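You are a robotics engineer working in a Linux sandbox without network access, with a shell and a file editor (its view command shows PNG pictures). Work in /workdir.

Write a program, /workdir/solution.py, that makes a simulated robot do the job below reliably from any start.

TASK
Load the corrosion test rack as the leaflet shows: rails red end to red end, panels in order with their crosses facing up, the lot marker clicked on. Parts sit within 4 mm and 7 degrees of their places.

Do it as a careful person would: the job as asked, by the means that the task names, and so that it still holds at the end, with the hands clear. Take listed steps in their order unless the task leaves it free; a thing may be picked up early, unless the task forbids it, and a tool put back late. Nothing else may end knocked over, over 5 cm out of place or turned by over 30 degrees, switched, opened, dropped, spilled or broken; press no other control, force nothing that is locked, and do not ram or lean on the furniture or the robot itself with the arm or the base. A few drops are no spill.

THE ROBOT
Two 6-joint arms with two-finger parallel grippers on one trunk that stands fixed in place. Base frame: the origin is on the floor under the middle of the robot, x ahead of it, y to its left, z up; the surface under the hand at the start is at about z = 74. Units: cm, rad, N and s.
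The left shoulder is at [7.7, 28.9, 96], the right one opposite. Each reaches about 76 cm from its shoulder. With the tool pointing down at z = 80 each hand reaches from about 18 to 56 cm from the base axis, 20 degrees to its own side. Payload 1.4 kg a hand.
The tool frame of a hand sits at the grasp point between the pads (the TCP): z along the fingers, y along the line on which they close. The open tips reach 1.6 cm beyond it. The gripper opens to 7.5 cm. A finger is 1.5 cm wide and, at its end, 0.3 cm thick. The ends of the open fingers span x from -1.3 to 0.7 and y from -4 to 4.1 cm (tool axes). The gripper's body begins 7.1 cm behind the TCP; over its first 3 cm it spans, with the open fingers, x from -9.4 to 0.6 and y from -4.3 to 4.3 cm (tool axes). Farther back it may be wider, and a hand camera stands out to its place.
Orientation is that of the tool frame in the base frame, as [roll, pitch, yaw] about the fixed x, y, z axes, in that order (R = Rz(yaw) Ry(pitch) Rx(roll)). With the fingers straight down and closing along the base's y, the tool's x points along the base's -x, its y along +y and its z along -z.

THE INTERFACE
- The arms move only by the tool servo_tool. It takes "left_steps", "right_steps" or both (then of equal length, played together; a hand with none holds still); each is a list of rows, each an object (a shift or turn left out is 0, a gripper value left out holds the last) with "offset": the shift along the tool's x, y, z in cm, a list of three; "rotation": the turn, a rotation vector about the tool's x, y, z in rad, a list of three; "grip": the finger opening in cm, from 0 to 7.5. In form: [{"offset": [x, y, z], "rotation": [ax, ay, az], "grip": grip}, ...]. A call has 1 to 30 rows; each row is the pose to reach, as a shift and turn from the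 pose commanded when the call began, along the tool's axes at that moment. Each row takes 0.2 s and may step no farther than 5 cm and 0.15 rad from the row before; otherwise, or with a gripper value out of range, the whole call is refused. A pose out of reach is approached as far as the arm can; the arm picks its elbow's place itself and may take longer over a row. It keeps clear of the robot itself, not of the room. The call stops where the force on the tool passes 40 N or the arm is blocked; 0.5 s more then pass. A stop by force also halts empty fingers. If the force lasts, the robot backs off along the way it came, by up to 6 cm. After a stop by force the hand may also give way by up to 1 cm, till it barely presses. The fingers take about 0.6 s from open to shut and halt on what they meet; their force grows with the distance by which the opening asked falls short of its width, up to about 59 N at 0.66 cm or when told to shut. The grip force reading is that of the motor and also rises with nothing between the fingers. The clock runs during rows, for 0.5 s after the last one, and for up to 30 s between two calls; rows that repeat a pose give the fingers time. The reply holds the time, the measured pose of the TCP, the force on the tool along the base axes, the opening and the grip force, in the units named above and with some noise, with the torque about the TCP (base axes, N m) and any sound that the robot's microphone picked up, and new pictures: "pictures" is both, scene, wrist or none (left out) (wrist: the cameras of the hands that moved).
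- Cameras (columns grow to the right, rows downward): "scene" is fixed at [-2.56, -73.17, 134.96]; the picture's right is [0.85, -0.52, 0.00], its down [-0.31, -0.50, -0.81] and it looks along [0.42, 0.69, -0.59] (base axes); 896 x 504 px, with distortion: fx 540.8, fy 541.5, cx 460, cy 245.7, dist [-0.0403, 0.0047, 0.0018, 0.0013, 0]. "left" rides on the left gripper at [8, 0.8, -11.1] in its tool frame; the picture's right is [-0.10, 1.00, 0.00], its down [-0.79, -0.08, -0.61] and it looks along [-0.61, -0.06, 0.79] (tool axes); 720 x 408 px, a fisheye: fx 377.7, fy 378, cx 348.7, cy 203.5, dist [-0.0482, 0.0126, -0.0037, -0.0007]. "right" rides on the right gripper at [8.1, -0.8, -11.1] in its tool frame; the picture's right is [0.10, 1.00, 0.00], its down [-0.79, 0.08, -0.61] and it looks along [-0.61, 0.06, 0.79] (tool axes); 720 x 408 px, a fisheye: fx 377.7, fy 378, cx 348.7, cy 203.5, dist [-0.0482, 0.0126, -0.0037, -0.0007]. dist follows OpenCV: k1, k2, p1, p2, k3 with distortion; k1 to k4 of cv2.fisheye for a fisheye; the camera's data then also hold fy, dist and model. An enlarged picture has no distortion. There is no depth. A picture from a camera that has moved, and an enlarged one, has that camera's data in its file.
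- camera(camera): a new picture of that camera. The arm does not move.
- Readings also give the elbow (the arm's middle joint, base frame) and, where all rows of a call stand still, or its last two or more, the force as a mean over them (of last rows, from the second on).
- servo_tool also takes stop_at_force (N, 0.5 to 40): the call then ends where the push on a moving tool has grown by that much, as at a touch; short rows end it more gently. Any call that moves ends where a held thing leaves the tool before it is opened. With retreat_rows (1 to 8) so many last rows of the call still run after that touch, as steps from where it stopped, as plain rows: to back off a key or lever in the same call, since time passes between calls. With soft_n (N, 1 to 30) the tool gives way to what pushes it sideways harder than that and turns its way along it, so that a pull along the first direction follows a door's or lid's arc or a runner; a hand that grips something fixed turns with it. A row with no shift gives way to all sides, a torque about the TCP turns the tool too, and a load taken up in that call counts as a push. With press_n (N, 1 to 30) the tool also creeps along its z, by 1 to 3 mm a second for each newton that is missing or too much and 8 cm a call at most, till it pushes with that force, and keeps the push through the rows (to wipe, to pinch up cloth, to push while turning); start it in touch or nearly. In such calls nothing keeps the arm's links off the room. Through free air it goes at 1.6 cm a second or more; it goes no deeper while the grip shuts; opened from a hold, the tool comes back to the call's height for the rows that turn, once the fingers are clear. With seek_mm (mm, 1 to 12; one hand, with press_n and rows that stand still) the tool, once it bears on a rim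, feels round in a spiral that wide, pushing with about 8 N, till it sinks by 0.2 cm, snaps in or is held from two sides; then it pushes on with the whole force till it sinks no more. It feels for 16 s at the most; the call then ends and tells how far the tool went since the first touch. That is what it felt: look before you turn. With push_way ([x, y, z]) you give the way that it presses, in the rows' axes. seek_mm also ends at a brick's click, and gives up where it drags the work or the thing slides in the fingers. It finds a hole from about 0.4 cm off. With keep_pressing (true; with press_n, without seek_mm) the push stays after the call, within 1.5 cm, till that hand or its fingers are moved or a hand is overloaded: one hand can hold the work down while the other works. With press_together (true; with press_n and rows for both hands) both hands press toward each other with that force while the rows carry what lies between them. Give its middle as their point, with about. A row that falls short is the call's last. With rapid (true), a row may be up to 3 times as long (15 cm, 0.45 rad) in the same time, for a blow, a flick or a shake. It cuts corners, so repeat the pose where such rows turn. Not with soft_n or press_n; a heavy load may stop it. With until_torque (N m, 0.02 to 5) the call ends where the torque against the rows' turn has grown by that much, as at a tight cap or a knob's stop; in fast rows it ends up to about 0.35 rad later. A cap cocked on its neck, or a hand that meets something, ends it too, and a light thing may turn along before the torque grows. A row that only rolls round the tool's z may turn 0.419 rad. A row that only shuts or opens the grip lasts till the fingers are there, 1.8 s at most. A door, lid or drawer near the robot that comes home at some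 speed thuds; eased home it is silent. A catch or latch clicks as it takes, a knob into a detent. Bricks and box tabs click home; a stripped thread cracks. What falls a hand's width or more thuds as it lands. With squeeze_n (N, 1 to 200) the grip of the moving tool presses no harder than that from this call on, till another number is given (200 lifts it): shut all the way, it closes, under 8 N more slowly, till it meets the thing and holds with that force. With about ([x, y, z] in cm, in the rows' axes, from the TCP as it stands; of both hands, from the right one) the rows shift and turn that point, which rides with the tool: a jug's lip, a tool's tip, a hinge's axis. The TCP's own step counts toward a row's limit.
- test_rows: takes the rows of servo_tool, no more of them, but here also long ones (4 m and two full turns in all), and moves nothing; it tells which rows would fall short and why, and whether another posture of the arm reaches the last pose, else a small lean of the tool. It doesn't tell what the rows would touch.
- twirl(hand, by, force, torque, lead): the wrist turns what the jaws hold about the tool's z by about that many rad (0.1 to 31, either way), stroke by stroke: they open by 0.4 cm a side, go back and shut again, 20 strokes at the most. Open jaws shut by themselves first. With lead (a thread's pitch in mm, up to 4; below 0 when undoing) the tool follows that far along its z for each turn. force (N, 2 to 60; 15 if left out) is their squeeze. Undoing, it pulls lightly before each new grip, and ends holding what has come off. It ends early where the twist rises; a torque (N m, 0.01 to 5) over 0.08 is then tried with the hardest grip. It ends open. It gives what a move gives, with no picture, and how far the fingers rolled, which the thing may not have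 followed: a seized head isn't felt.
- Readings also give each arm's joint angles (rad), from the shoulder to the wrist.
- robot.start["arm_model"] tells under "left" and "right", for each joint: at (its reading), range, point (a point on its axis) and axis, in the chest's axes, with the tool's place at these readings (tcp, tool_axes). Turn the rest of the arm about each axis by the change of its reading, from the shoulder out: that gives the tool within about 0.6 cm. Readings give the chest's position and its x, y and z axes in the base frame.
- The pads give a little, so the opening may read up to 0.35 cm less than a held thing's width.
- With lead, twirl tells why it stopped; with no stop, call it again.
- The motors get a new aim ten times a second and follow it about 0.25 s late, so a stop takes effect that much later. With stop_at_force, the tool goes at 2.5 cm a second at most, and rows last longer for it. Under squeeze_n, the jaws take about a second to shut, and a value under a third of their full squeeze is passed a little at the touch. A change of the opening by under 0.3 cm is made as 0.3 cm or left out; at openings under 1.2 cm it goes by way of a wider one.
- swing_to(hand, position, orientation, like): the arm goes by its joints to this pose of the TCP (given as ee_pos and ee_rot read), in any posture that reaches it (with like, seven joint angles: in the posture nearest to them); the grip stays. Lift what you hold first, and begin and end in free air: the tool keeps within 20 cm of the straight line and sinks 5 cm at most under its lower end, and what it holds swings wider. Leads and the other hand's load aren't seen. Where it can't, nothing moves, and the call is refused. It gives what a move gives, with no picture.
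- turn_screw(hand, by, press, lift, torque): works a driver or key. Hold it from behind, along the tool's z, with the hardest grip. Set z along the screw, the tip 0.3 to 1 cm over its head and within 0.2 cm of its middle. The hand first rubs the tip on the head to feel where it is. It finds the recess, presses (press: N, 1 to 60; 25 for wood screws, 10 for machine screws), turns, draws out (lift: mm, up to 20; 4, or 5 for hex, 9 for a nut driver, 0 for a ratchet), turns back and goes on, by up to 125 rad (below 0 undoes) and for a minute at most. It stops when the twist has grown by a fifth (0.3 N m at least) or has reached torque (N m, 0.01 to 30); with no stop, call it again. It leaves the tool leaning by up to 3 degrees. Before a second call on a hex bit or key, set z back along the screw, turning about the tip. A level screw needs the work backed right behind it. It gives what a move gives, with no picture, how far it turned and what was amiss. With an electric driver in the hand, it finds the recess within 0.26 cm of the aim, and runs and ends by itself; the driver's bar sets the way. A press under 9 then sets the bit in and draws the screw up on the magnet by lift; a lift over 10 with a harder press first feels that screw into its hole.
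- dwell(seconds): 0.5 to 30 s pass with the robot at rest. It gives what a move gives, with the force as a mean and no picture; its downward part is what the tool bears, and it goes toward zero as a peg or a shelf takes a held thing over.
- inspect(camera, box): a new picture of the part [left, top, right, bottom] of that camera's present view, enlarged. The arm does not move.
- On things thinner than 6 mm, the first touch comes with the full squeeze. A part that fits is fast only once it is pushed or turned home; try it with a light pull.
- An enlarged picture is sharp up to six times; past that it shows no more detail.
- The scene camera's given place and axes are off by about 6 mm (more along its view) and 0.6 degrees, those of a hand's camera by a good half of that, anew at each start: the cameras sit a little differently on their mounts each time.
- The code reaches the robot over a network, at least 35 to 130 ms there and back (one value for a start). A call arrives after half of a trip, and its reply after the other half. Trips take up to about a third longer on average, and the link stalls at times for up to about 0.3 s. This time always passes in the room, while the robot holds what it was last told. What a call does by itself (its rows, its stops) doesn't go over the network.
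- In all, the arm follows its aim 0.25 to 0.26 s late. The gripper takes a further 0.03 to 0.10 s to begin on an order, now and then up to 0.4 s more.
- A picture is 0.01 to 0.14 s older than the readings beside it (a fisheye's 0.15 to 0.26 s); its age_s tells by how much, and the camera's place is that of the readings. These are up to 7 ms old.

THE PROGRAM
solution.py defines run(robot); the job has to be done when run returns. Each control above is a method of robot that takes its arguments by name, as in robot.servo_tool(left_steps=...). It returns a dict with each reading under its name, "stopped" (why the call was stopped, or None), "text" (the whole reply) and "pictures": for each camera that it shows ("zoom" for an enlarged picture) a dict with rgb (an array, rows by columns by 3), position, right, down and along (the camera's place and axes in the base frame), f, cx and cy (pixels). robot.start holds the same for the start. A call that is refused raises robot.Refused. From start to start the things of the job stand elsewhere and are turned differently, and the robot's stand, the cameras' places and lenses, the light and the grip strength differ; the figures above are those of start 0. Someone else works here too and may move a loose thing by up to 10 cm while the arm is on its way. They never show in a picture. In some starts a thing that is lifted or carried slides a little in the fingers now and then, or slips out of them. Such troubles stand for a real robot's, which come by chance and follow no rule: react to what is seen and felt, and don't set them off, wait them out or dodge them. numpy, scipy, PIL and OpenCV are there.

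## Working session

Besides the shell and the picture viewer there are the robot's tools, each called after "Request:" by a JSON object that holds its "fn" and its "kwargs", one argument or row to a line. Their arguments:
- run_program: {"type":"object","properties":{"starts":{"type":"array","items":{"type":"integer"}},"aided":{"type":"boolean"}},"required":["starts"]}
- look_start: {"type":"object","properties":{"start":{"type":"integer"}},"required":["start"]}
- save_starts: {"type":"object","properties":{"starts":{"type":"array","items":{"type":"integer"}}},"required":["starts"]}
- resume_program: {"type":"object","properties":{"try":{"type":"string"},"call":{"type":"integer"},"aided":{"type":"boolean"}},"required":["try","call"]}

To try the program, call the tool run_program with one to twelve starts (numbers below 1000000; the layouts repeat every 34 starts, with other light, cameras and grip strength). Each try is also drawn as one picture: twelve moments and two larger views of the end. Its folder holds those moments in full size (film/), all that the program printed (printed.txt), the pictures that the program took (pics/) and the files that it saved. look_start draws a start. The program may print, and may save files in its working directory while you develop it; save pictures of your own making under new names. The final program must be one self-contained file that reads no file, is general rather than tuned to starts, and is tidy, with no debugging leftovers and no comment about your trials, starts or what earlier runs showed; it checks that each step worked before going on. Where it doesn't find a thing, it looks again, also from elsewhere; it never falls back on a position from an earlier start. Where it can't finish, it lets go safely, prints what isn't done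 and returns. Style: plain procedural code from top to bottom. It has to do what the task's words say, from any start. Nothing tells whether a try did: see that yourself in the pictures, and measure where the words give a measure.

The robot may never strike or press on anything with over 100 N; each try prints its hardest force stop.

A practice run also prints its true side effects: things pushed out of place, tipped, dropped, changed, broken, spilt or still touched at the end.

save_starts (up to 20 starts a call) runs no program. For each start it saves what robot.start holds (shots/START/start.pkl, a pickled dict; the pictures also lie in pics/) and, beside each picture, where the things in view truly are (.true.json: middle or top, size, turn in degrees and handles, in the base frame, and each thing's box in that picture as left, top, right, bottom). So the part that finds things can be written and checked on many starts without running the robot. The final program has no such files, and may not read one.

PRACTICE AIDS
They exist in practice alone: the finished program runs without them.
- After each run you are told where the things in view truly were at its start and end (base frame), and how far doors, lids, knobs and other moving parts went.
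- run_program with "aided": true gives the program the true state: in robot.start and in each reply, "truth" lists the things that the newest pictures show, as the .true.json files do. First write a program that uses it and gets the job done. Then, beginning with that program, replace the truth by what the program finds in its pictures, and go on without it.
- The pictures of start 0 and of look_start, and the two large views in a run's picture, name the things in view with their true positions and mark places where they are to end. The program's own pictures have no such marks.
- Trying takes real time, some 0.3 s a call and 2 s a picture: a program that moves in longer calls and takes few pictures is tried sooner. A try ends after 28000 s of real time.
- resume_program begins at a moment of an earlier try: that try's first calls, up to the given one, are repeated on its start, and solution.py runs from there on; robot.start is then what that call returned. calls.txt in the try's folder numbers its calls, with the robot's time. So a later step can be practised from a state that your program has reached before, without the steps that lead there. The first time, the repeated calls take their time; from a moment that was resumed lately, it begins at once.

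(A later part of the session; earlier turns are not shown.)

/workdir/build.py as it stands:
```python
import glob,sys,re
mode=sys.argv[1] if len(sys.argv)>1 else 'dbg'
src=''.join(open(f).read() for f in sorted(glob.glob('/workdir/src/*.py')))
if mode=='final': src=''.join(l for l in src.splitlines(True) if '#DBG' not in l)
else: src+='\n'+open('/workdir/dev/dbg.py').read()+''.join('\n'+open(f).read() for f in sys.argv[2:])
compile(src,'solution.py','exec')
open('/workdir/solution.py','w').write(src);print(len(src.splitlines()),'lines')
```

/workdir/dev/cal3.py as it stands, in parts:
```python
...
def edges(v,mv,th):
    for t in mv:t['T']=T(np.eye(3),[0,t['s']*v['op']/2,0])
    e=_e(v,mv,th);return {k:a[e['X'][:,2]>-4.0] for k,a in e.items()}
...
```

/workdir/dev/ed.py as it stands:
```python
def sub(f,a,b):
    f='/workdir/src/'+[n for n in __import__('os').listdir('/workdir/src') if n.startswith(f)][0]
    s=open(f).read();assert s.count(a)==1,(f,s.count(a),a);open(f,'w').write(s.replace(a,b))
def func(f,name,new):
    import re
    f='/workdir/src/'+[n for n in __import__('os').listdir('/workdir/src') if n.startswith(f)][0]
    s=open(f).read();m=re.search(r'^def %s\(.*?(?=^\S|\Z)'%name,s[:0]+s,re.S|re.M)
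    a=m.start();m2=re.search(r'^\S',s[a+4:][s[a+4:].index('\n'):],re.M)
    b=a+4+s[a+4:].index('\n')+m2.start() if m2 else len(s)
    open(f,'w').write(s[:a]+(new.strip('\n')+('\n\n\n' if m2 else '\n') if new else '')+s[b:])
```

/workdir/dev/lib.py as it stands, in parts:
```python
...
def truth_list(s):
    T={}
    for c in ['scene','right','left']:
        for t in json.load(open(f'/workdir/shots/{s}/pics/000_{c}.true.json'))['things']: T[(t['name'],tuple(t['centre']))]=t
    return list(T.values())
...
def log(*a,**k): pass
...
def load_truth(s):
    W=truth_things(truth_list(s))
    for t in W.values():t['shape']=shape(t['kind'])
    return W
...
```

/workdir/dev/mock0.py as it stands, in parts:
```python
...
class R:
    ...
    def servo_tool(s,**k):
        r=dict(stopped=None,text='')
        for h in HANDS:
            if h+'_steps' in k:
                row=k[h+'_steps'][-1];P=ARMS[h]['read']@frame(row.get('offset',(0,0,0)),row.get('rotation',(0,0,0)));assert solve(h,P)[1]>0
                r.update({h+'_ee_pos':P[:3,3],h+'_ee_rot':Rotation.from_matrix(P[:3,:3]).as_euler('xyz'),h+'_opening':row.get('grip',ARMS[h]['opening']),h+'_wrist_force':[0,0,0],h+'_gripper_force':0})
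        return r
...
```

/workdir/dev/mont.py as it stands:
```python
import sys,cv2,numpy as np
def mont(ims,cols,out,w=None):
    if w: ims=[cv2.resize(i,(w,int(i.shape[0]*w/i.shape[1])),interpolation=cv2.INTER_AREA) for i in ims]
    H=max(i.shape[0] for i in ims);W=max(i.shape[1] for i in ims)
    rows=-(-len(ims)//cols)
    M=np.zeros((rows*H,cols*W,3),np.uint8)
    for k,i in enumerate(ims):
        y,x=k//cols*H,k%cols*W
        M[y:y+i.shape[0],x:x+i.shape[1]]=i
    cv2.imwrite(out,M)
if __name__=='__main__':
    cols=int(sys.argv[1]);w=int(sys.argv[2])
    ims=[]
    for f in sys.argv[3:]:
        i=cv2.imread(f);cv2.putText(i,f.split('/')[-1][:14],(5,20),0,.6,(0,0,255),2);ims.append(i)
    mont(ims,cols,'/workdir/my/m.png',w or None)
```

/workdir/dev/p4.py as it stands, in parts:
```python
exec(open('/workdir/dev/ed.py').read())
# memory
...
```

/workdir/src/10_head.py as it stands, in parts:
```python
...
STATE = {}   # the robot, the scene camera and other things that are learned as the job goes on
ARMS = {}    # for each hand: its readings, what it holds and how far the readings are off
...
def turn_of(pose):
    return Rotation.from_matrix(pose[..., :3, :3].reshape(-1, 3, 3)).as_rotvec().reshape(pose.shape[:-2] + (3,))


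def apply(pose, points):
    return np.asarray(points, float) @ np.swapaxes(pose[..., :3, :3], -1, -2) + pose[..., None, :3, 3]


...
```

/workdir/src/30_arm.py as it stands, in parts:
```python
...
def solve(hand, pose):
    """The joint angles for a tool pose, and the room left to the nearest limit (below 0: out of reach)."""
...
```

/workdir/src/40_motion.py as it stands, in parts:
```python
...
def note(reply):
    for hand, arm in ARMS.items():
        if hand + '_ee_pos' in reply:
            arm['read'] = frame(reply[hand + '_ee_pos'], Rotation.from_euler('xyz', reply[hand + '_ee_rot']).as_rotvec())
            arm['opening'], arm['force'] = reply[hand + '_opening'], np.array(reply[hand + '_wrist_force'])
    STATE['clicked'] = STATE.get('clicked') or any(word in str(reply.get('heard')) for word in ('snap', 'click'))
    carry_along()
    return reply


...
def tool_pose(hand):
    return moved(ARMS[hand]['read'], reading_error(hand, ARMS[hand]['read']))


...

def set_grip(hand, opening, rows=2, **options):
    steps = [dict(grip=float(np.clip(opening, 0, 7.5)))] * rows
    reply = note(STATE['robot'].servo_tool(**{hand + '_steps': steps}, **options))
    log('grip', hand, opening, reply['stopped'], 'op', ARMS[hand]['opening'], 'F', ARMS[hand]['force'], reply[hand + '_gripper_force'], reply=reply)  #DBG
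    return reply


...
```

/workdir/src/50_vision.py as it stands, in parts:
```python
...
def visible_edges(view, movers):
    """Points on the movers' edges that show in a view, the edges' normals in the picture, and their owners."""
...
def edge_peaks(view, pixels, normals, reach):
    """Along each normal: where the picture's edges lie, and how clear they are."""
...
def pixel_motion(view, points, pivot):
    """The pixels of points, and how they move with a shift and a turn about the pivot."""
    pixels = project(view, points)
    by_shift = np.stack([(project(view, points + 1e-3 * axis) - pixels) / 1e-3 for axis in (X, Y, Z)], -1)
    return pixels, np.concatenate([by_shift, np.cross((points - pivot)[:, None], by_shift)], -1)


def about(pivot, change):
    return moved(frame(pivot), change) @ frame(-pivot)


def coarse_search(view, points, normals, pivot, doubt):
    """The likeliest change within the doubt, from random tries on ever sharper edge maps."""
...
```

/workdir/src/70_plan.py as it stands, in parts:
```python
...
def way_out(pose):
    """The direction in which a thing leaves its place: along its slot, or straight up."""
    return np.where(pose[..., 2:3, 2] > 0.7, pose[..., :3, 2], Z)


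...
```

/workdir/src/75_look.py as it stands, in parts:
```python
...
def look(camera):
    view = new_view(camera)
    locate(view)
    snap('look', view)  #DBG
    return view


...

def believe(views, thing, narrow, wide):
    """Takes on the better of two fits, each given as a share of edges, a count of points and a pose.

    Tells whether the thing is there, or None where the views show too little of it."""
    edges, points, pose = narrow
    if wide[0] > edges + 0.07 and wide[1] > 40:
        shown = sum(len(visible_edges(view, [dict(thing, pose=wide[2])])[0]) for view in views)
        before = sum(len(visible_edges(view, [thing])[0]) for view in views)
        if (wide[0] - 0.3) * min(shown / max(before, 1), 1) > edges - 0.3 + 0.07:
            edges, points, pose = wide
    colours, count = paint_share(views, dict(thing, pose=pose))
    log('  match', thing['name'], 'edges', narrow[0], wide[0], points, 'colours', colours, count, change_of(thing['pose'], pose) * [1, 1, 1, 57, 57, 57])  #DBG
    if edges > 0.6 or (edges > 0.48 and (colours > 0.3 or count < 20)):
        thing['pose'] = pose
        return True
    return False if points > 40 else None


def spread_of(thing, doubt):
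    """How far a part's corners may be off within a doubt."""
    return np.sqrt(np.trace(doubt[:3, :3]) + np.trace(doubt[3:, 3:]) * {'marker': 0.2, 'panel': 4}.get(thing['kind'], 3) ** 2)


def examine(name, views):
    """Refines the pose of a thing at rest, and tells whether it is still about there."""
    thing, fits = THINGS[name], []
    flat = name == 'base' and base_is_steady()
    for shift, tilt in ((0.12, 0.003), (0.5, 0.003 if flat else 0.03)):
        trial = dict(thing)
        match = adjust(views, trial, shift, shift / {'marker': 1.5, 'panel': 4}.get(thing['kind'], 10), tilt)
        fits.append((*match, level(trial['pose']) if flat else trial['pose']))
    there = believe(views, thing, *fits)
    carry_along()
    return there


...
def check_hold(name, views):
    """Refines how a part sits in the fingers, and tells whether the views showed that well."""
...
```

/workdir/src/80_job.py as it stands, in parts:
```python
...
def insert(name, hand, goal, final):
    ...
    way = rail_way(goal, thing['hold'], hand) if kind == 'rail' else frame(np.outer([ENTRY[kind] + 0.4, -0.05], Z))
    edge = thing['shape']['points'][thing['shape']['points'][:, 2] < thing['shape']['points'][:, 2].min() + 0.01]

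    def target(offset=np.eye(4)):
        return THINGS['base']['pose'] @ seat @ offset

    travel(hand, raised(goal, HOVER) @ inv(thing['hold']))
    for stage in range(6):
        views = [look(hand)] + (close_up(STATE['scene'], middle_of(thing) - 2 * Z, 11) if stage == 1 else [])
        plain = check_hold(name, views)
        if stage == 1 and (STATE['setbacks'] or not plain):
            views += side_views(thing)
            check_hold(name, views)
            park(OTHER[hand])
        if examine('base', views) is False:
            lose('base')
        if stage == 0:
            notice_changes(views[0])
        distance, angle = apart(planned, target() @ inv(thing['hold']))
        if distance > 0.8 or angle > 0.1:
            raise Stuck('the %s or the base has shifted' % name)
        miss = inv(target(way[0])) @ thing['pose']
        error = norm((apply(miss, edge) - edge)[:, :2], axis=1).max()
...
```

```bash
cd /workdir && cat dev/x21.py; awk '/STEP copper/{f=1} /STEP black/{f=0} f' runs/018_start1/log.txt | grep "STEP\|SETBACK\|match copper\|hold\|ACC\|stage\|inserted\|snap" | cut -c1-150 | sed 's/cpu.*//' | head -120
```

```text
def run(robot):
    run_, n = {601: ('018_start7', 127), 711: ('018_start14', 149), 608: ('018_start4', 131)}[int(robot.start['time'])]
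    restore(robot, run_, n); note(robot.start)
    hand, name = 'right', 'marker'; thing = THINGS[name]
    target = THINGS['base']['pose'] @ seat_pose(name)
    def say(tag, r):
        print(tag, round(r['time'], 1), (thing['pose'] - target)[:3, 3], thing['pose'][:3, 2], 'F', ARMS[hand]['force'], [l for l in r['text'].split('\n') if l.split(':')[0].replace('left_', '').replace('right_', '') not in ('time', 'ee_pos', 'ee_rot', 'wrist_force', 'wrist_torque', 'opening', 'gripper_force', 'joint angles', 'elbow', 'chest position', 'chest axes', 'mean force', '')])
    r = move_line(hand, shifted(tool_pose(hand), -0.4 * Z), 0.2, share=0); say('down', r)
    way = (-Z @ tool_pose(hand)[:3, :3]).tolist()
    r = note(robot.servo_tool(right_steps=[{}] * 5, press_n=12, seek_mm=3, push_way=way)); say('seek', r)
    r = note(robot.servo_tool(right_steps=[{}] * 3)); say('still', r)
    v = look(hand); check_hold(name, [v]); print('seen', (thing['pose'] - target)[:3, 3], thing['pose'][:3, 2])
 314.9 STEP copper pick left 1.89 5.0 [ 0.5   0.   -0.87 -0.35  0.    7.01]
 328.5  snap 62 look left 
 328.5   match copper edges 0.96 0.96 85 colours 0.94 117 [ 0.01  0.01  0.   -0.    0.    0.06]
 330.6  snap 63 look left 
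 330.6   match copper edges 0.8 0.81 90 colours 0.93 128 [ 0.03 -0.01  0.    0.    0.01  0.01]
 337.1  snap 64 look left 
 337.1   match copper edges 0.68 0.67 90 colours 0.87 128 [ 0.03 -0.02  0.    0.    0.01 -0.03]
 342.2  snap 65 look left 
 342.2   match copper edges 0.73 0.72 109 colours 0.85 143 [-0.06 -0.01 -0.03  0.    0.26 -0.02]
 342.2   hold copper [ 0.02 -0.01 -0.04  0.01  0.12  0.01] spread 0.2 1
 342.2   ACC copper [0.17 0.01 0.06] tool [-0.18  0.01  0.03] baseerr [-0.21 -0.55  0.  ]
 342.2 STEP copper place left 0.88 None 
 348.5  snap 66 look left 
 348.5   match copper edges 0.7 0.68 82 colours 0.9 136 [-0.    0.01  0.    0.06  0.01  0.01]
 348.5   hold copper [ 0.02 -0.01 -0.05  0.02  0.18  0.  ] spread 0.33 1
 348.5   ACC copper [-0.01 -0.14  0.02] tool [-0.11 -0.01  0.1 ] baseerr [-0.21 -0.55  0.  ]
 348.5 stage 0 [-0.23 -0.18  3.27] [0.91 0.91 0.25] error 0.3
 350.3  snap 67 look left 
 350.3  snap 68 zoom scene 
 350.3   match copper edges 0.58 0.61 63 colours 0.86 96 [ 0.    0.01 -0.    0.04 -0.01  0.  ]
 350.3   hold copper [ 0.02 -0.01 -0.05  0.    0.22  0.01] spread 0.42 2
 350.3   ACC copper [-0.08 -0.14  0.02] tool [-0.11 -0.08  0.1 ] baseerr [-0.19 -0.58  0.  ]
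 357.4  snap 69 look right 
 357.4  snap 70 zoom right 
 357.4   match copper edges 0.7 0.69 191 colours 0.94 210 [ 0.02  0.06  0.05  0.25 -0.1   0.06]
 357.4   hold copper [-0.01  0.   -0.11 -0.1   0.48  0.04] spread 0.08 3
 357.4   ACC copper [-0.09 -0.09  0.08] tool [-0.12 -0.09  0.01] baseerr [-0.19 -0.58  0.  ]
 364.3 stage 1 [-0.25  0.11  1.2 ] [0.16 0.72 0.01] error 0.27
 367.5  snap 71 look left 
 367.5   match copper edges 0.57 0.65 54 colours 0.71 68 [-0.01  0.27 -0.16  2.45  0.04 -0.05]
 367.5   hold copper [ 0.02 -0.01 -0.07 -0.01  2.93  0.01] spread 0.47 1
 367.5   ACC copper [-0.05  0.03 -0.02] tool [ 0.04 -0.05 -0.  ] baseerr [-0.2  -0.58  0.  ]
 367.5 stage 2 [-0.33 -0.04  0.03] [-0.01  2.64 -0.1 ] error 0.34
 371.0  snap 72 look left 
 371.0   match copper edges 0.51 0.7 54 colours 1.0 35 [ 0.01  0.67 -0.23  6.8  -0.08  0.01]
 371.0   hold copper [-0.09 -0.01 -0.01 -0.    9.73  0.  ] spread 0.49 1
 371.0   ACC copper [-0.    0.33 -0.11] tool [ 0.28 -0.01 -0.19] baseerr [-0.21 -0.61  0.  ]
 371.0 SETBACK the copper or the base has shifted
 373.8 STEP copper place left 0.94 None 
 375.0  snap 73 look left 
 375.0   match copper edges 0.57 0.66 76 colours 0.8 128 [-0.01 -0.49  0.13 -1.93  0.05 -0.  ]
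 375.0   hold copper [-0.25 -0.01  0.21  0.01  7.8  -0.01] spread 0.4 1
 375.0   ACC copper [-0.01 -0.01 -0.07] tool [ 0.05 -0.01  0.05] baseerr [-0.21 -0.63  0.  ]
 375.0 stage 0 [ 0.33 -0.13  3.14] [-0.16 -1.76  0.04] error 0.35
 376.8  snap 74 look left 
 376.8  snap 75 zoom scene 
 376.8   match copper edges 0.7 0.78 58 colours 0.98 63 [ 0.01  0.42 -0.16  4.42 -0.05  0.01]
 376.8   hold copper [-0.33 -0.01  0.27  0.01 12.22 -0.01] spread 0.49 2
 376.8   ACC copper [-0.08  0.13 -0.08] tool [ 0.14 -0.09 -0.06] baseerr [-0.2  -0.63  0.  ]
 376.8 SETBACK no clear way for the right hand
 379.9 STEP copper place left 1.08 None 
 381.2  snap 76 look left 
 381.2   match copper edges 0.57 0.65 74 colours 0.85 131 [-0.01 -0.52  0.24 -5.35  0.08  0.  ]
 381.2   hold copper [-0.26 -0.01  0.22  0.02  6.87 -0.01] spread 0.43 1
 381.2   ACC copper [-0.08 -0.03  0.02] tool [-0.03 -0.08  0.02] baseerr [-0.2  -0.63  0.  ]
 381.2 stage 0 [0.57 0.01 3.46] [-0.05 -5.19  0.1 ] error 0.58
 383.2  snap 77 look left 
 383.2  snap 78 zoom scene 
 383.2   match copper edges 0.65 0.8 56 colours 0.98 59 [ 0.01  0.6  -0.21  5.61 -0.08  0.02]
 383.2   hold copper [-0.31 -0.01  0.25  0.01 12.48 -0.01] spread 0.5 2
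 383.2   ACC copper [ 0.01  0.16 -0.18] tool [ 0.24  0.   -0.04] baseerr [-0.2  -0.62  0.  ]
 389.2  snap 79 look right 
 389.2  snap 80 zoom right 
 389.2   match copper edges 0.33 0.65 176 colours 0.82 222 [ 0.01 -0.81  0.38 -9.46  0.04  0.05]
 389.2   hold copper [-0.11  0.01  0.06 -0.09  3.03  0.01] spread 0.1 3
 389.2   ACC copper [ 0.02 -0.09 -0.01] tool [-0.04  0.02  0.09] baseerr [-0.2  -0.62  0.  ]
 395.1 SETBACK the copper or the base has shifted
 395.1 STEP copper place left 0.9 None 
 396.6  snap 81 look left 
 396.6   match copper edges 0.64 0.65 78 colours 0.8 129 [-0.03  0.01  0.    0.05  0.09 -0.08]
 396.6   hold copper [-0.12 -0.01  0.05  0.03  3.07 -0.01] spread 0.38 1
 396.6   ACC copper [-0.06 -0.1  -0.01] tool [-0.05 -0.06  0.08] baseerr [-0.2  -0.62  0.  ]
 396.6 stage 0 [-0.06 -0.18  3.09] [-0.2   0.09  0.12] error 0.19
 398.4  snap 82 look left 
 398.4  snap 83 zoom scene 
 398.4   match copper edges 0.56 0.7 64 colours 0.72 96 [ 0.02  0.48 -0.21  5.6  -0.11  0.01]
 398.4   hold copper [-0.24 -0.01  0.16  0.    8.67  0.  ] spread 0.44 2
 398.4   ACC copper [-0.01  0.03 -0.07] tool [ 0.07 -0.01  0.02] baseerr [-0.19 -0.64  0.  ]
 405.4  snap 84 look right 
 405.4  snap 85 zoom right 
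 405.4   match copper edges 0.66 0.7 143 colours 0.86 209 [ 0.02 -0.08  0.01 -0.27 -0.09  0.01]
 405.4   hold copper [-0.27  0.01  0.2  -0.07  8.4   0.06] spread 0.19 3
 405.4   ACC copper [ 0.01 -0.03 -0.08] tool [0.05 0.01 0.08] baseerr [-0.19 -0.64  0.  ]
 412.3 stage 1 [-0.37  0.02  1.3 ] [ 0.09  5.48 -0.05] error 0.38
 415.8  snap 86 look left 
 415.8   match copper edges 0.67 0.81 48 colours 1.0 32 [-0.01  0.61 -0.22  5.34  0.02 -0.01]
 415.8   hold copper [-0.28 -0.    0.21  0.02 13.74 -0.01] spread 0.56 1
 415.8   ACC copper [-0.01  0.24 -0.19] tool [ 0.29 -0.02 -0.11] baseerr [-0.2  -0.62  0.  ]
 415.8 SETBACK the copper or the base has shifted
 418.6 STEP copper place left 1.26 None 
 419.8  snap 87 look left 
 419.8   match copper edges 0.66 0.7 72 colours 0.97 101 [-0.01 -0.    0.02 -0.01 -0.   -0.  ]
 419.8   hold copper [-0.3  -0.01  0.2   0.02 13.74 -0.01] spread 0.44 1
 419.8   ACC copper [-0.03  0.31 -0.16] tool [ 0.28 -0.04 -0.21] baseerr [-0.21 -0.64  0.  ]
 419.8 stage 0 [-0.1  -0.07  3.26] [-0.47  0.16  0.28] error 0.14
 421.6  snap 88 look left 
 421.6  snap 89 zoom scene 
 421.6   match copper edges 0.41 0.5 96 colours 0.84 77 [-0.   -0.4   0.1  -3.43  0.06 -0.01]
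 421.6   hold copper [-0.24 -0.01  0.26  0.04 10.31 -0.03] spread 0.16 2
 421.6   ACC copper [-0.04  0.03 -0.16] tool [ 0.16 -0.04  0.04] baseerr [-0.21 -0.64  0.  ]
 426.9  snap 90 look right 
 426.9  snap 91 zoom right 
 426.9   match copper edges 0.41 0.62 202 colours 0.93 235 [  0.03  -0.65   0.46 -10.39   0.02   0.2 ]
 426.9   hold copper [ 0.15  0.01 -0.04 -0.18 -0.09 -0.06] spread 0.07 3
 426.9   ACC copper [-0.04 -0.03 -0.06] tool [ 0.04 -0.04  0.05] baseerr [-0.21 -0.64  0.  ]
 432.3 SETBACK the copper or the base has shifted
 434.8 STEP copper place left 0.88 None 
 436.4  snap 92 look left 
 436.4   match copper edges 0.69 0.65 85 colours 0.93 140 [-0.04  0.    0.07  0.05  0.1  -0.19]
 436.4   hold copper [ 0.09 -0.01 -0.08  0.03 -0.04 -0.02] spread 0.31 1
 436.4   ACC copper [-0.02  0.    0.05] tool [-0.04 -0.02 -0.03] baseerr [-0.2  -0.63  0.  ]
 436.4 stage 0 [ 0.01 -0.26  3.24] [-0.58 -0.06 -0.21] error 0.26
 438.2  snap 93 look left 
 438.2  snap 94 zoom scene 
 438.2   match copper edges 0.67 0.61 68 colours 0.85 99 [ 0.    0.    0.02  0.03 -0.02  0.  ]
 438.2   hold copper [ 0.08 -0.01 -0.09  0.01 -0.01 -0.  ] spread 0.39 2
 438.2   ACC copper [-0.01 -0.09  0.06] tool [-0.1  -0.01  0.03] baseerr [-0.2  -0.63  0.  ]
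 444.2  snap 95 look right 
 444.2  snap 96 zoom right 
 444.2   match copper edges 0.59 0.63 193 colours 0.99 213 [ 0.01  0.03 -0.01  0.35 -0.05  0.05]
```

```bash
cd /workdir && f(){ awk "/STEP $2/{f=1} /SETBACK/{if(f){print; exit}} f" runs/018_start$1/log.txt | grep "STEP\|SETBACK\|match $2\|hold\|ACC\|stage\|inserted\|snap\|seat check\|TEXT" | cut -c1-150 | sed 's/cpu.*//' | tail -$3; echo; }; f 1 blue 14; f 14 green 14; f 7 blue 14; f 26 yellow 8; f 4 marker 8
```

```text
 575.5   hold blue [ 0.09 -0.03 -0.06  0.05  0.39 -0.17] spread 0.35 1
 575.5   ACC blue [-0.06  0.02  0.01] tool [ 0.05  0.02 -0.04] baseerr [-0.21 -0.59  0.  ]
 575.5 stage 2 [-0.11  0.04  0.04] [-0.03  0.1  -0.08] error 0.12
 579.0  snap 125 look left 
 579.0   match blue edges 0.75 0.75 77 colours 0.67 46 [-0.01  0.    0.    0.01  0.04 -0.02]
 579.0   hold blue [ 0.1  -0.03 -0.07  0.05  0.44 -0.16] spread 0.32 1
 579.0   ACC blue [-0.05  0.1  -0.04] tool [ 0.04  0.1  -0.02] baseerr [-0.22 -0.59  0.  ]
 579.0 stage 3 [ 0.07 -0.05  0.14] [-0.04  0.02 -0.16] error 0.09
 583.5  snap 126 look left 
 583.5   match blue edges 0.73 0.75 77 colours 0.67 46 [-0.01  0.01  0.    0.02  0.03 -0.02]
 583.5   hold blue [ 0.1  -0.02 -0.07  0.04  0.47 -0.14] spread 0.31 1
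 583.5   ACC blue [ 0.05  0.06 -0.05] tool [-0.03  0.08  0.04] baseerr [-0.42 -0.39  0.  ]
 583.5 inserted [ 0.2  -0.16  1.58] [ 0.41 -0.6  -0.85]
 586.5 SETBACK the blue did not go in

 497.9   hold green [ 0.11  0.01  0.3  -0.01 -5.39  0.03] spread 0.55 1
 497.9   ACC green [ 0.45 -0.11 -0.18] tool [-0.22 -0.04  0.44] baseerr [0.02 1.07 0.  ]
 497.9 stage 2 [-0.07 -0.07  0.04] [-0.19  0.13 -0.24] error 0.1
 501.3  snap 106 look left 
 501.3   match green edges 0.71 0.73 65 colours 0.94 31 [ 0.   -0.   -0.   -0.01  0.01 -0.  ]
 501.3   hold green [ 0.11  0.01  0.3   0.   -5.38  0.03] spread 0.49 1
 501.3   ACC green [ 0.41 -0.08 -0.24] tool [-0.15  0.01  0.46] baseerr [0.02 1.08 0.  ]
 501.3 stage 3 [0.05 0.02 0.14] [0.22 0.04 0.09] error 0.06
 507.2  snap 107 look left 
 507.2   match green edges 0.68 0.78 63 colours 0.81 36 [ 0.31  0.07  0.23 -0.03 -2.06  0.75]
 507.2   hold green [-0.03  0.    0.21  0.03 -7.57  0.01] spread 0.46 1
 507.2   ACC green [ 0.61 -0.02  0.  ] tool [-0.46 -0.02  0.39] baseerr [0.02 1.08 0.  ]
 507.2 inserted [0.06 0.35 0.4 ] [ 2.35 -0.18 -0.17]
 509.9 SETBACK the green did not go in

 369.5   match blue edges 0.79 0.78 65 colours 0.76 38 [ 0.   -0.    0.   -0.01 -0.03  0.01]
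 369.5   hold blue [ 0.3   0.    0.36  0.02 -6.12  0.03] spread 0.43 1
 369.5   ACC blue [ 0.37 -0.12 -0.33] tool [-0.08  0.01  0.51] baseerr [ 1.05 -0.55  0.  ]
 369.5 stage 3 [ 0.06 -0.03  0.05] [-0.05 -0.06  0.  ] error 0.07
 375.8  snap 77 look left 
 375.8   match blue edges 0.7 0.7 62 colours 0.76 38 [-0.   -0.   -0.   -0.01  0.    0.02]
 375.8   hold blue [ 0.31  0.01  0.36  0.01 -6.13  0.01] spread 0.5 1
 375.8   ACC blue [ 0.4  -0.12 -0.36] tool [-0.08  0.02  0.55] baseerr [ 1.05 -0.55  0.  ]
 375.8 inserted [0.01 0.12 0.02] [-0.06  0.12 -0.06]
 381.1  snap 78 look left 
 381.1  snap 79 zoom scene 
 381.1   match blue edges 0.61 0.78 176 colours 0.87 119 [-0.68  0.12  0.29 -0.09  7.7  -2.89]
 381.1 seat check blue True [-0.14  0.11  0.25] 8.2 spread 0.13 2
 381.1 SETBACK the blue does not sit right

 370.9  snap 76 look right 
 370.9   match yellow edges 0.82 0.82 91 colours 0.98 42 [ 0.   -0.01 -0.    0.    0.   -0.01]
 373.0  snap 77 look right 
 373.0   match yellow edges 0.87 0.87 91 colours 0.98 42 [ 0.    0.01  0.   -0.   -0.   -0.02]
 380.1  snap 78 look right 
 380.1   match yellow edges 0.88 0.88 91 colours 0.69 42 [ 0.    0.01  0.   -0.   -0.01 -0.1 ]
 385.7   servo right 10 F [ 0.3 -0.1 -2.6] op 0.0 lag [ 0.11 -0.07 -1.25 -0.13  0.02  0.02] TEXT stopped in row 8 (right hand): the held thing left th
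 385.7 SETBACK the yellow is not where it was

 536.7 STEP marker pick right 4.46 1.8 [ 0.97  0.    0.26 -1.07  0.   -0.14]
 542.5  snap 116 look right 
 542.5   match marker edges 0.05 0.26 127 colours 0.0 146 [ 2.04  1.7   0.03 -0.05  0.16  0.9 ]
 542.5 SETBACK the marker is not where it was
```

```bash
cd /workdir && f(){ awk "/STEP $2/{f=1} /SETBACK/{if(f){print; exit}} f" runs/018_start$1/log.txt | grep "STEP\|SETBACK\|match $2\|hold\|ACC\|stage\|inserted\|snap\|seat check\|TEXT" | cut -c1-130 | sed 's/cpu.*//' | head -$3 | tail -$4; echo; }; f 14 green 34 27; f 7 blue 34 27
```

```text
 473.2  snap 99 look left 
 473.2   match green edges 0.81 0.88 56 colours 0.75 32 [ 0.01 -0.83 -0.15 -5.79 -0.01 -0.01]
 473.2   hold green [ 0.11  0.01  0.3  -0.01 -5.4   0.05] spread 0.62 1
 473.2   ACC green [ 0.   -0.4  -0.22] tool [-0.12  0.    0.43] baseerr [0.02 1.06 0.  ]
 473.2 STEP green place left 0.21 None 
 479.4  snap 100 look left 
 479.4   match green edges 0.74 0.74 65 colours 0.94 32 [ 0.    0.   -0.    0.02  0.    0.  ]
 479.4   hold green [ 0.12  0.01  0.3  -0.03 -5.4   0.06] spread 0.48 1
 479.4   ACC green [ 0.46 -0.11 -0.19] tool [-0.23 -0.04  0.46] baseerr [0.02 1.06 0.  ]
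 479.4 stage 0 [-0.24 -0.48  3.07] [-0.46  0.17 -0.21] error 0.54
 481.3  snap 101 look left 
 481.3  snap 102 zoom scene 
 481.3   match green edges 0.38 0.34 189 colours 0.9 178 [-0.09  0.02  0.03 -0.01  0.08  0.03]
 481.3   hold green [ 0.12  0.01  0.3  -0.03 -5.4   0.06] spread 0.1 2
 481.3   ACC green [ 0.4  -0.05 -0.26] tool [-0.15  0.04  0.46] baseerr [0.02 1.06 0.  ]
 488.0  snap 103 look right 
 488.0  snap 104 zoom right 
 488.0   match green edges 0.35 0.32 298 colours 0.93 305 [-0.16  0.04  0.05  0.03  0.23 -0.03]
 488.0   hold green [ 0.12  0.01  0.3  -0.03 -5.4   0.06] spread 0.07 3
 488.0   ACC green [ 0.44 -0.06 -0.27] tool [-0.17  0.03  0.49] baseerr [0.02 1.06 0.  ]
 494.6 stage 1 [-0.24  0.02  1.39] [-0.34 -0.03  0.26] error 0.26
 497.9  snap 105 look left 
 497.9   match green edges 0.71 0.71 65 colours 0.94 31 [ 0.   -0.    0.   -0.03  0.01 -0.  ]
 497.9   hold green [ 0.11  0.01  0.3  -0.01 -5.39  0.03] spread 0.55 1
 497.9   ACC green [ 0.45 -0.11 -0.18] tool [-0.22 -0.04  0.44] baseerr [0.02 1.07 0.  ]
 497.9 stage 2 [-0.07 -0.07  0.04] [-0.19  0.13 -0.24] error 0.1
 501.3  snap 106 look left 

 345.0  snap 69 look left 
 345.0   match blue edges 0.85 0.92 57 colours 0.78 37 [-0.02 -0.79 -0.16 -6.15  0.15  0.04]
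 345.0   hold blue [ 0.3   0.01  0.36  0.01 -6.03  0.01] spread 0.5 1
 345.0   ACC blue [ 0.05 -0.38 -0.3 ] tool [-0.06  0.06  0.48] baseerr [ 1.05 -0.55  0.  ]
 345.0 STEP blue place left 0.36 None 
 351.5  snap 70 look left 
 351.5   match blue edges 0.81 0.81 65 colours 0.74 38 [ 0.    0.   -0.    0.04 -0.03  0.  ]
 351.5   hold blue [ 0.3   0.01  0.36 -0.01 -6.05  0.04] spread 0.51 1
 351.5   ACC blue [ 0.41 -0.1  -0.3 ] tool [-0.13  0.01  0.5 ] baseerr [ 1.05 -0.55  0.  ]
 351.5 stage 0 [-1.19 -0.09  2.08] [-0.78  2.23 -0.63] error 1.22
 353.5  snap 71 look left 
 353.5  snap 72 zoom scene 
 353.5   match blue edges 0.4 0.39 157 colours 0.87 140 [-0.01  0.    0.01 -0.   -0.05  0.  ]
 353.5   hold blue [ 0.3   0.01  0.36 -0.01 -6.05  0.04] spread 0.11 2
 353.5   ACC blue [ 0.43 -0.17 -0.39] tool [-0.07 -0.02  0.6 ] baseerr [ 1.06 -0.55  0.  ]
 357.8  snap 73 look right 
 357.8  snap 74 zoom right 
 357.8   match blue edges 0.32 0.3 281 colours 0.88 288 [-0.05  0.05  0.08  0.06 -0.18  0.04]
 357.8   hold blue [ 0.3   0.01  0.36 -0.01 -6.05  0.04] spread 0.07 3
 357.8   ACC blue [ 0.43 -0.18 -0.39] tool [-0.07 -0.03  0.6 ] baseerr [ 1.06 -0.55  0.  ]
 362.1 stage 1 [-0.32  0.19  1.27] [-0.26  0.62  0.02] error 0.37
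 365.8  snap 75 look left 
 365.8   match blue edges 0.73 0.76 65 colours 0.76 38 [ 0.   -0.    0.   -0.02 -0.04 -0.01]
 365.8   hold blue [ 0.3   0.    0.36  0.01 -6.09  0.04] spread 0.43 1
 365.8   ACC blue [ 0.35 -0.18 -0.32] tool [-0.05 -0.06  0.5 ] baseerr [ 1.05 -0.55  0.  ]
 365.8 stage 2 [ 0.03 -0.07  0.07] [-0.13 -0.12  0.16] error 0.08
 369.5  snap 76 look left 
```

```bash
cd /workdir && cat > dev/p5.py <<'E'
exec(open('/workdir/dev/ed.py').read())
func('50','fit','''
def settle(seen, count, pivot, doubt, change):
    """Draws a change to the nearest edges. Gives it with the edges found for each of the movers, and the doubt that is left."""
    for width in (3, 2, 1.4, 1):
        terms = []
        for view, points, normals, owners in seen:
            pixels, motion = pixel_motion(view, apply(about(pivot, change), points), pivot + change[:3])
            reach = width * (1 if view['dist'].any() else np.sqrt(width))
            terms.append((np.einsum('ni,nij->nj', normals, motion), *edge_peaks(view, pixels, normals, int(3 * reach + 1)), reach, owners))
        step = np.zeros(6)
        for _ in range(4):
            normal, found = 15 * inv(doubt), np.zeros(count)
            pull = -normal @ change
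            for across, places, clarity, reach, owners in terms:
                match = clarity * np.exp(-0.5 * ((places - (across @ step)[:, None]) / reach) ** 2)
                total = match.sum(1)
                normal = normal + across.T * (total / (total + 0.2)) @ across
                pull = pull + across.T @ ((match * places).sum(1) / (total + 0.2))
                found += np.bincount(owners, match.max(1), count)
            step = np.linalg.solve(normal, pull)
        change = change + step
    return change, found, 15 * inv(normal)


def fit(views, movers, pivot, doubt):
    """The motion that lays the movers' edges on those in the views.

    Also gives, for each mover, the share of its edges that were found and how many points showed,
    and the doubt (a covariance of shift and turn about the pivot) that is left."""
    seen = [(view, *visible_edges(view, movers)) for view in views]
    seen = [entry for entry in seen if len(entry[1]) > 5]
    if not seen:
        return np.eye(4), np.zeros(len(movers)), np.zeros(len(movers)), doubt
    leads = sorted({0, int(np.argmax([len(entry[1]) for entry in seen]))})
    results = [settle(seen, len(movers), pivot, doubt, coarse_search(*seen[lead][:3], pivot, doubt)) for lead in leads]
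    change, found, left = max(results, key=lambda result: result[1].sum())
    counts = sum(np.bincount(entry[3], minlength=len(movers)) for entry in seen)
    return about(pivot, change), found / np.maximum(counts, 1), counts, left
''')
sub('75','def believe(views, thing, narrow, wide):','def believe(views, thing, narrow, wide, margin=0.07):')
sub('75','if wide[0] > edges + 0.07 and wide[1] > 40:','if wide[0] > edges + margin and wide[1] > 40:')
sub('75','> edges - 0.3 + 0.07:','> edges - 0.3 + margin:')
sub('75','''    there = believe(views, thing, *fits)
    thing['hold'] =''','''    there = believe(views, thing, *fits, 0.07 if spread_of(thing, left) < 0.2 else 0.25)
    thing['hold'] =''')
sub('80','''    views = [look(hand)]
    check_hold(name, views)
    examine('base', views)
    miss = inv(target()) @ thing['pose']
    log('inserted', miss[:3, 3], turn_of(miss) * 57)  #DBG
    if miss[2, 3] > 0.35:
''','''    if name == 'marker' and (inv(target()) @ thing['pose'])[2, 3] > 0.35:
        feel_round(hand, -way_out(goal))
    views = [look(hand)]
    check_hold(name, views)
    examine('base', views)
    miss = inv(target()) @ thing['pose']
    log('inserted', miss[:3, 3], turn_of(miss) * 57)  #DBG
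    if miss[2, 3] > 0.35:
''')
sub('40','''def set_grip(''','''def feel_round(hand, way):
    """Presses a held part on a rim and lets it feel its way in."""
    push = (way @ tool_pose(hand)[:3, :3]).tolist()
    reply = note(STATE['robot'].servo_tool(**{hand + '_steps': [{}] * 5}, press_n=12, seek_mm=3, push_way=push))  #DBG
    log('  seek', ARMS[hand]['force'], reply=reply)  #DBG
    ARMS[hand]['order'] = ARMS[hand]['read']


def set_grip(''')
sub('40',"""    reply = note(STATE['robot'].servo_tool(**{hand + '_steps': [{}] * 5}, press_n=12, seek_mm=3, push_way=push))  #DBG
    log('  seek', ARMS[hand]['force'], reply=reply)  #DBG
""","""    note(STATE['robot'].servo_tool(**{hand + '_steps': [{}] * 5}, press_n=12, seek_mm=3, push_way=push))
""")
sub('40',"""    STATE['clicked'] = STATE.get('clicked')""","""    'seek' in reply.get('text', '') and log('  seek', reply=reply)  #DBG
    STATE['clicked'] = STATE.get('clicked')""")
E
python3 dev/p5.py && grep -n "search=\|search)" src/*.py dev/lib.py; python3 build.py dbg; grep -n "stopped\|seek" runs/019_start14/printed.txt | cut -c1-600; cat dev/lib.py
```

```text
2045 lines
2:seek 715.9 [0.28 0.37 0.19] [-0.05 -0.06  1.  ] F [-0.7 -1.5  0.9] ["right joints allow a turn about the tool's z of: [3.142, -1.047]", 'the right tool went since the first touch: [0.08, 0.17, -0.81]', 'stopped in row 5 (right hand): it sank and bears again, or is held from two sides; the commanded pose is now the measured one']
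import glob,json,pickle,sys,time,re
sys.path.insert(0,'/workdir/dev')
from mont import mont
for f in sorted(glob.glob('/workdir/src/*.py')): exec(compile(open(f).read(),f,'exec'))
np.set_printoptions(precision=2,suppress=True,linewidth=170)
def truth_list(s):
    T={}
    for c in ['scene','right','left']:
        for t in json.load(open(f'/workdir/shots/{s}/pics/000_{c}.true.json'))['things']: T[(t['name'],tuple(t['centre']))]=t
    return list(T.values())
def truth_things(L):
    W={};rails=list(RAILS)
    def P(t,dz,extra=np.eye(4)): return frame(t['centre'],np.radians(t['yaw'])*Z)@extra@frame((0,0,-dz))
    for t in L:
        n=t['name']
        if 'rack base' in n: W['base']=('base',P(t,2.2,frame(turn=-np.radians(t['tilt'])*X)))
        elif 'rail' in n: W[rails.pop(0)]=('rail',P(t,1.5,frame(turn=np.radians(t['tilt'])*X)))
        elif 'test panel' in n: W[n.split()[0]]=('panel',P(t,3.7))
        elif 'marker' in n: W['marker']=('marker',P(t,0,frame(turn=-np.radians(t['tilt'])*X)@frame(turn=Z*np.pi/2)))
        elif 'leaflet' in n: W['leaflet']=('leaflet',frame((*t['centre'][:2],74),np.radians(t['yaw']+90)*Z)@frame((-9.65,0,0)))
    if all(p in W for p in PANELS):
        A=np.array([complex(*h) for h in PANEL_HOLDERS]);B=np.array([complex(*W[p][1][:2,3]) for p in PANELS])
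        r=((B-B.mean())*np.conj(A-A.mean())).sum();r/=abs(r);c=B.mean()-r*A.mean()
        W['board']=('board',frame((c.real,c.imag,BOARD_Z),np.angle(r)*Z))
        if 'leaflet' not in W: W['leaflet']=('leaflet',W['board'][1]@frame((21,0,-1.2)))
    return {n:dict(kind=k,pose=p,hand=None) for n,(k,p) in W.items()}
def log(*a,**k): pass
def setup(st):
    ARMS.clear();THINGS.clear()
    for h in HANDS: ARMS[h]=dict(normal=np.eye(22),sum=np.zeros(22),model=np.zeros(22),fix=np.eye(4),rest=np.zeros(6))
    note(st)
def load_truth(s):
    W=truth_things(truth_list(s))
    for t in W.values():t['shape']=shape(t['kind'])
    return W
def draw(v,movers=None,col=(0,255,0),scale=1):
    im=cv2.resize(v['rgb'][:,:,::-1],None,fx=scale,fy=scale,interpolation=cv2.INTER_CUBIC);p=visible_edges(v,movers or list(THINGS.values()))[0]
    for u in (project(v,p)+.5)*scale-.5: cv2.circle(im,(int(u[0]*16+.5),int(u[1]*16+.5)),14,col,-1,cv2.LINE_AA,4)
    return im
def loadpic(f):
    p=json.load(open(f[:-4]+'.json'));p['rgb']=cv2.imread(f)[:,:,::-1].copy();return p
```

```bash
cd /workdir && sed -i 's/seek_mm=3/seek_mm=4/' src/40_motion.py && (python3 dev/t10.py $(seq 0 2 33) > my/t10a.txt & python3 dev/t10.py $(seq 1 2 33) > my/t10b.txt; wait; sort -n my/t10a.txt my/t10b.txt)
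```

```text
0 Rf0 !!! Rf30 Rf45 Rf30 Lf30 Rf15 Lf30 R62 8s
1 Rf15 Rf15~5 Rf45 Le30 Re30 Lf30 Rf30 Lf30 R46 1s
2 Rf0 Rf0 Rf30 Rf30 Rf15 Lf30 Rf15 Re15 R90_R46 2s
3 Rf15~5 Rf0~11 Rf0 Lf60 Re30_Re15 Rf60 Rf0 Rf30 R90_R62 6s
4 Rf0 Rf0 Rf15 Rf30 Rf15 Lf15 Rf0 Lf30 R105_R38 2s
5 Rf15 Rf15 Rf30 Lf0 Rf30 Lf15 Rf15 Lf30 R90_R46 2s
6 Rf0 Rf15 Rf30 Rf60 Rf30 Lf30 Rf15 Lf45 R90_R38 2s
7 Rf0 Rf0 Rf15 Rf30 Rf15 Lf45 Rf0 Re15 R90_R46 2s
8 Rf0 Rf15 Rf30 Rf45 Rf30 Lf45 Rf15 Re15 R46 1s
9 Rf0 Rf15 Rf30 Rf45 Rf30 Lf30 Rf15 Lf30 R62 1s
10 Rf0 Rf0 Rf30 Rf45 Rf15 Lf30 Rf15 Lf30 R62 1s
11 R0base1.7 Rf0 Rf0 Rf30 Lf15 Rf15 Lf15 Rf0 Lf15 R54 1s
12 Rf0 Rf15 Rf30 Rf30 Rf15 Lf15 Rf15 Lf30 !!! 1s
13 Rf0 Rf0 Rf30 Rf30 Rf30 Lf15 Rf15 Lf30 R62 1s
14 Rf0 Rf15 Rf30 Rf60 Rf30 Lf30 Rf15 Lf45 R62 1s
15 Rf0 Rf15~5 Rf30 Rf45 Rf30 Lf45 Rf15 Re15 R90_R46 2s
16 Rf15 Rf15 Rf30 Rf60 Rf30 Lf30 Rf15 Lf45 R46 1s
17 Rf15 Rf0 Rf30 Lf15 Rf30 Lf15 Rf15 Lf15 R62 1s
18 L15base1.7 Lf0_Lf0 Lf15 Lf60>f45 Lf45_Rf30 Le40 Le15_Rf30 Re45>f90>f30 Le15 L105_L54 8s
19 Rf0 Rf0 Rf30 Rf45 Rf30 Lf60 Rf0 Re15 R46 1s
20 R15base1.0 Rf0 Rf15~11 Rf0 Lf60 Re15_Re15 Le30 Rf0 Rf30 R54 1s
21 Rf0 Rf0~11 Rf45 Le40_Rf45 Re30_Rf30 Lf45 Rf30 Lf45 R46 1s
22 Rf15 Rf15 Rf45 Lf0 Rf30 Lf15 Rf30 Lf15 L75_R46 2s
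23 R0base3.3 Rf0~5 Rf15 Rf0 Lf45 Rf15 Le30 Rf0 Rf30 R38 1s
24 R15base2.1 Rf0 Lf15~11 Re70 Lf30!!! !!! Re45 Rf60 Re15 !!! 2s
25 Rf0 Rf15 Rf30 Rf60 Rf30 Lf30 Rf15 Lf45 R90_R46 2s
26 Rf0 Rf15 Rf30 Lf15 Rf15 Lf15 Rf15 Lf15 !!! 1s
27 Rf0 Rf0 Rf0 Re30 Rf15 Rf45 Rf15 Rf15 R46 1s
28 Rf0 Rf15 Rf30 Rf45 Rf30 Lf45 Rf15 Re15 R46 1s
29 Rf15 Rt90~11>f30 Rf30 Lf0 Rf30 Lf15 Rf15 Lf30 R54 11s
30 Rf0 Rf15~5 Rf15 !!! Re15 Rf60 Rf15 Rf30 R54 1s
31 Rf0 Rf0 Rf45 Lf0 Rf30 Lf0 Rf30 Lf15 R120_R46 2s
32 Rf0 Rf0 Rf30 Rf45 Rf30 Lf45 Rf15 Re15 R46 1s
33 Rf0 Rf15~11 Rf30 Rf60 Rf30 Lf30 Rf15 Lf45 R62 1s
```

```bash
cd /workdir && cat > dev/t13.py <<'E'
exec(open('/workdir/dev/lib.py').read())
for s in map(int,sys.argv[1:]):
    W=load_truth(s);print('==',s,'board',W['board']['pose'][:2,3],np.degrees(turn_of(W['board']['pose'])[2]).round())
    for t in truth_list(s):
        if any(k in t['name'] for k in ('marker','base','rail','copper','black ','leaflet')):print('  ',t['name'][:22],t['centre'],t['yaw'],t['tilt'],t.get('size'))
E
python3 dev/t13.py 0 12 24 26 30 6 18 31; python3 - <<'E'
import cv2,numpy as np
ims=[cv2.resize(cv2.imread(f'/workdir/shots/{s}/pics/000_scene.png'),(672,378),interpolation=cv2.INTER_AREA) for s in (0,12,24,26,30,18)]
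cv2.imwrite('/workdir/my/m.png',np.vstack([np.hstack(ims[k:k+2]) for k in (0,2,4)]))
E
```

```text
== 0 board [ 39.83 -13.01] -0.0
   panel rack base [41.8, -13.0, 77.4] -90.0 0 [25.0, 6.6, 4.4]
   slotted rail [28.3, -15.3, 76.7] -78.0 0 [20.0, 0.8, 3.0]
   slotted rail [58.6, -8.6, 74.4] 82.0 90 [20.0, 0.8, 3.0]
   copper plated test pan [50.0, 5.9, 78.9] 0.0 0 [0.3, 5.0, 7.5]
   black oxide test panel [49.7, -32.1, 78.9] 180.0 0 [0.3, 5.0, 7.5]
   lot marker [27.3, -44.2, 76.1] -47.0 90 [1.8, 1.8, 2.6]
   leaflet [72.1, -8.9, 87.3] -99.0 0 [42.0, 19.3, 26.5]
== 12 board [ 34.3  -14.26] 2.0
   panel rack base [36.3, -14.2, 77.4] -88.0 0 [25.0, 6.6, 4.4]
   slotted rail [26.8, -14.5, 76.7] -88.0 0 [20.0, 0.8, 3.0]
   slotted rail [45.8, -13.8, 76.7] 92.0 0 [20.0, 0.8, 3.0]
   copper plated test pan [43.6, 5.1, 78.9] 2.0 0 [0.3, 5.0, 7.5]
   black oxide test panel [45.0, -32.9, 78.9] -178.0 0 [0.3, 5.0, 7.5]
   lot marker [19.1, -18.5, 76.1] 5.0 90 [1.8, 1.8, 2.6]
   leaflet [63.3, -14.7, 87.3] -89.0 0 [42.0, 19.3, 26.5]
== 24 board [54.55 -1.71] 45.0
   panel rack base [42.1, -10.5, 77.4] 139.0 0 [25.0, 6.6, 4.4]
   slotted rail [49.2, -7.0, 76.7] -45.0 0 [20.0, 0.8, 3.0]
   slotted rail [62.7, 6.4, 76.7] 135.0 0 [20.0, 0.8, 3.0]
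   copper plated test pan [48.3, 18.8, 78.9] 45.0 0 [0.3, 5.0, 7.5]
   black oxide test panel [75.0, -8.2, 78.9] -135.0 0 [0.3, 5.0, 7.5]
   lot marker [72.3, -24.3, 76.1] 84.0 90 [1.8, 1.8, 2.6]
== 26 board [34.5 -9. ] 0.0
   panel rack base [36.5, -9.0, 77.4] -90.0 0 [25.0, 6.6, 4.4]
   slotted rail [27.0, -9.0, 76.7] -90.0 0 [20.0, 0.8, 3.0]
   slotted rail [46.0, -9.0, 76.7] 90.0 0 [20.0, 0.8, 3.0]
   copper plated test pan [44.5, 10.0, 78.9] 0.0 0 [0.3, 5.0, 7.5]
   black oxide test panel [44.5, -28.0, 78.9] 180.0 0 [0.3, 5.0, 7.5]
   lot marker [20.4, -10.7, 76.1] 76.0 90 [1.8, 1.8, 2.6]
== 30 board [48.43 -8.82] -2.0
   panel rack base [52.4, -17.8, 77.4] 92.0 0 [25.0, 6.6, 4.4]
   slotted rail [40.9, -8.6, 76.7] -92.0 0 [20.0, 0.8, 3.0]
   slotted rail [59.9, -9.1, 76.7] 88.0 0 [20.0, 0.8, 3.0]
   copper plated test pan [58.9, 9.9, 78.9] -2.0 0 [0.3, 5.0, 7.5]
   black oxide test panel [57.9, -28.1, 78.9] 178.0 0 [0.3, 5.0, 7.5]
   lot marker [33.8, -13.2, 76.1] -44.0 90 [1.8, 1.8, 2.6]
   black banana plug [60.2, -47.5, 74.6] -90.0 90 [1.2, 1.2, 4.6]
   black banana plug [60.2, -51.5, 74.6] -90.0 90 [1.2, 1.2, 4.6]
== 6 board [ 44.65 -13.26] -1.0
   panel rack base [46.6, -13.3, 77.4] -91.0 0 [25.0, 6.6, 4.4]
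   slotted rail [37.1, -13.2, 76.7] -91.0 0 [20.0, 0.8, 3.0]
   slotted rail [56.1, -13.4, 76.7] 89.0 0 [20.0, 0.8, 3.0]
   copper plated test pan [54.9, 5.6, 78.9] -1.0 0 [0.3, 5.0, 7.5]
   black oxide test panel [54.4, -32.4, 78.9] 179.0 0 [0.3, 5.0, 7.5]
   lot marker [26.0, -22.9, 74.9] -149.0 90 [1.8, 1.8, 2.6]
== 18 board [40.25 28.76] 46.0
   panel rack base [43.0, 5.9, 77.4] 141.0 0 [25.0, 6.6, 4.4]
   slotted rail [40.4, 28.3, 76.7] -50.0 0 [20.0, 0.8, 3.0]
   slotted rail [48.3, 37.0, 76.7] 135.0 0 [20.0, 0.8, 3.0]
   copper plated test pan [33.7, 49.2, 78.9] 45.0 0 [0.3, 5.0, 7.5]
   black oxide test panel [60.8, 22.6, 78.9] -135.0 0 [0.3, 5.0, 7.5]
   lot marker [54.6, 12.9, 76.1] 149.0 90 [1.8, 1.8, 2.6]
   leaflet [59.9, 56.0, 87.3] -34.0 0 [42.0, 19.3, 26.5]
== 31 board [35.55 -4.55] -2.0
   panel rack base [37.6, -4.6, 77.4] -92.0 0 [25.0, 6.6, 4.4]
   slotted rail [28.1, -4.3, 76.7] -92.0 0 [20.0, 0.8, 3.0]
   slotted rail [47.1, -4.9, 76.7] 88.0 0 [20.0, 0.8, 3.0]
   copper plated test pan [46.2, 14.1, 78.9] -2.0 0 [0.3, 5.0, 7.5]
   black oxide test panel [44.9, -23.9, 78.9] 178.0 0 [0.3, 5.0, 7.5]
   lot marker [20.0, -30.0, 76.1] -2.0 90 [1.8, 1.8, 2.6]
   black banana plug [45.2, -42.5, 74.6] -90.0 90 [1.2, 1.2, 4.6]
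   black banana plug [45.2, -46.5, 74.6] -90.0 90 [1.2, 1.2, 4.6]
```

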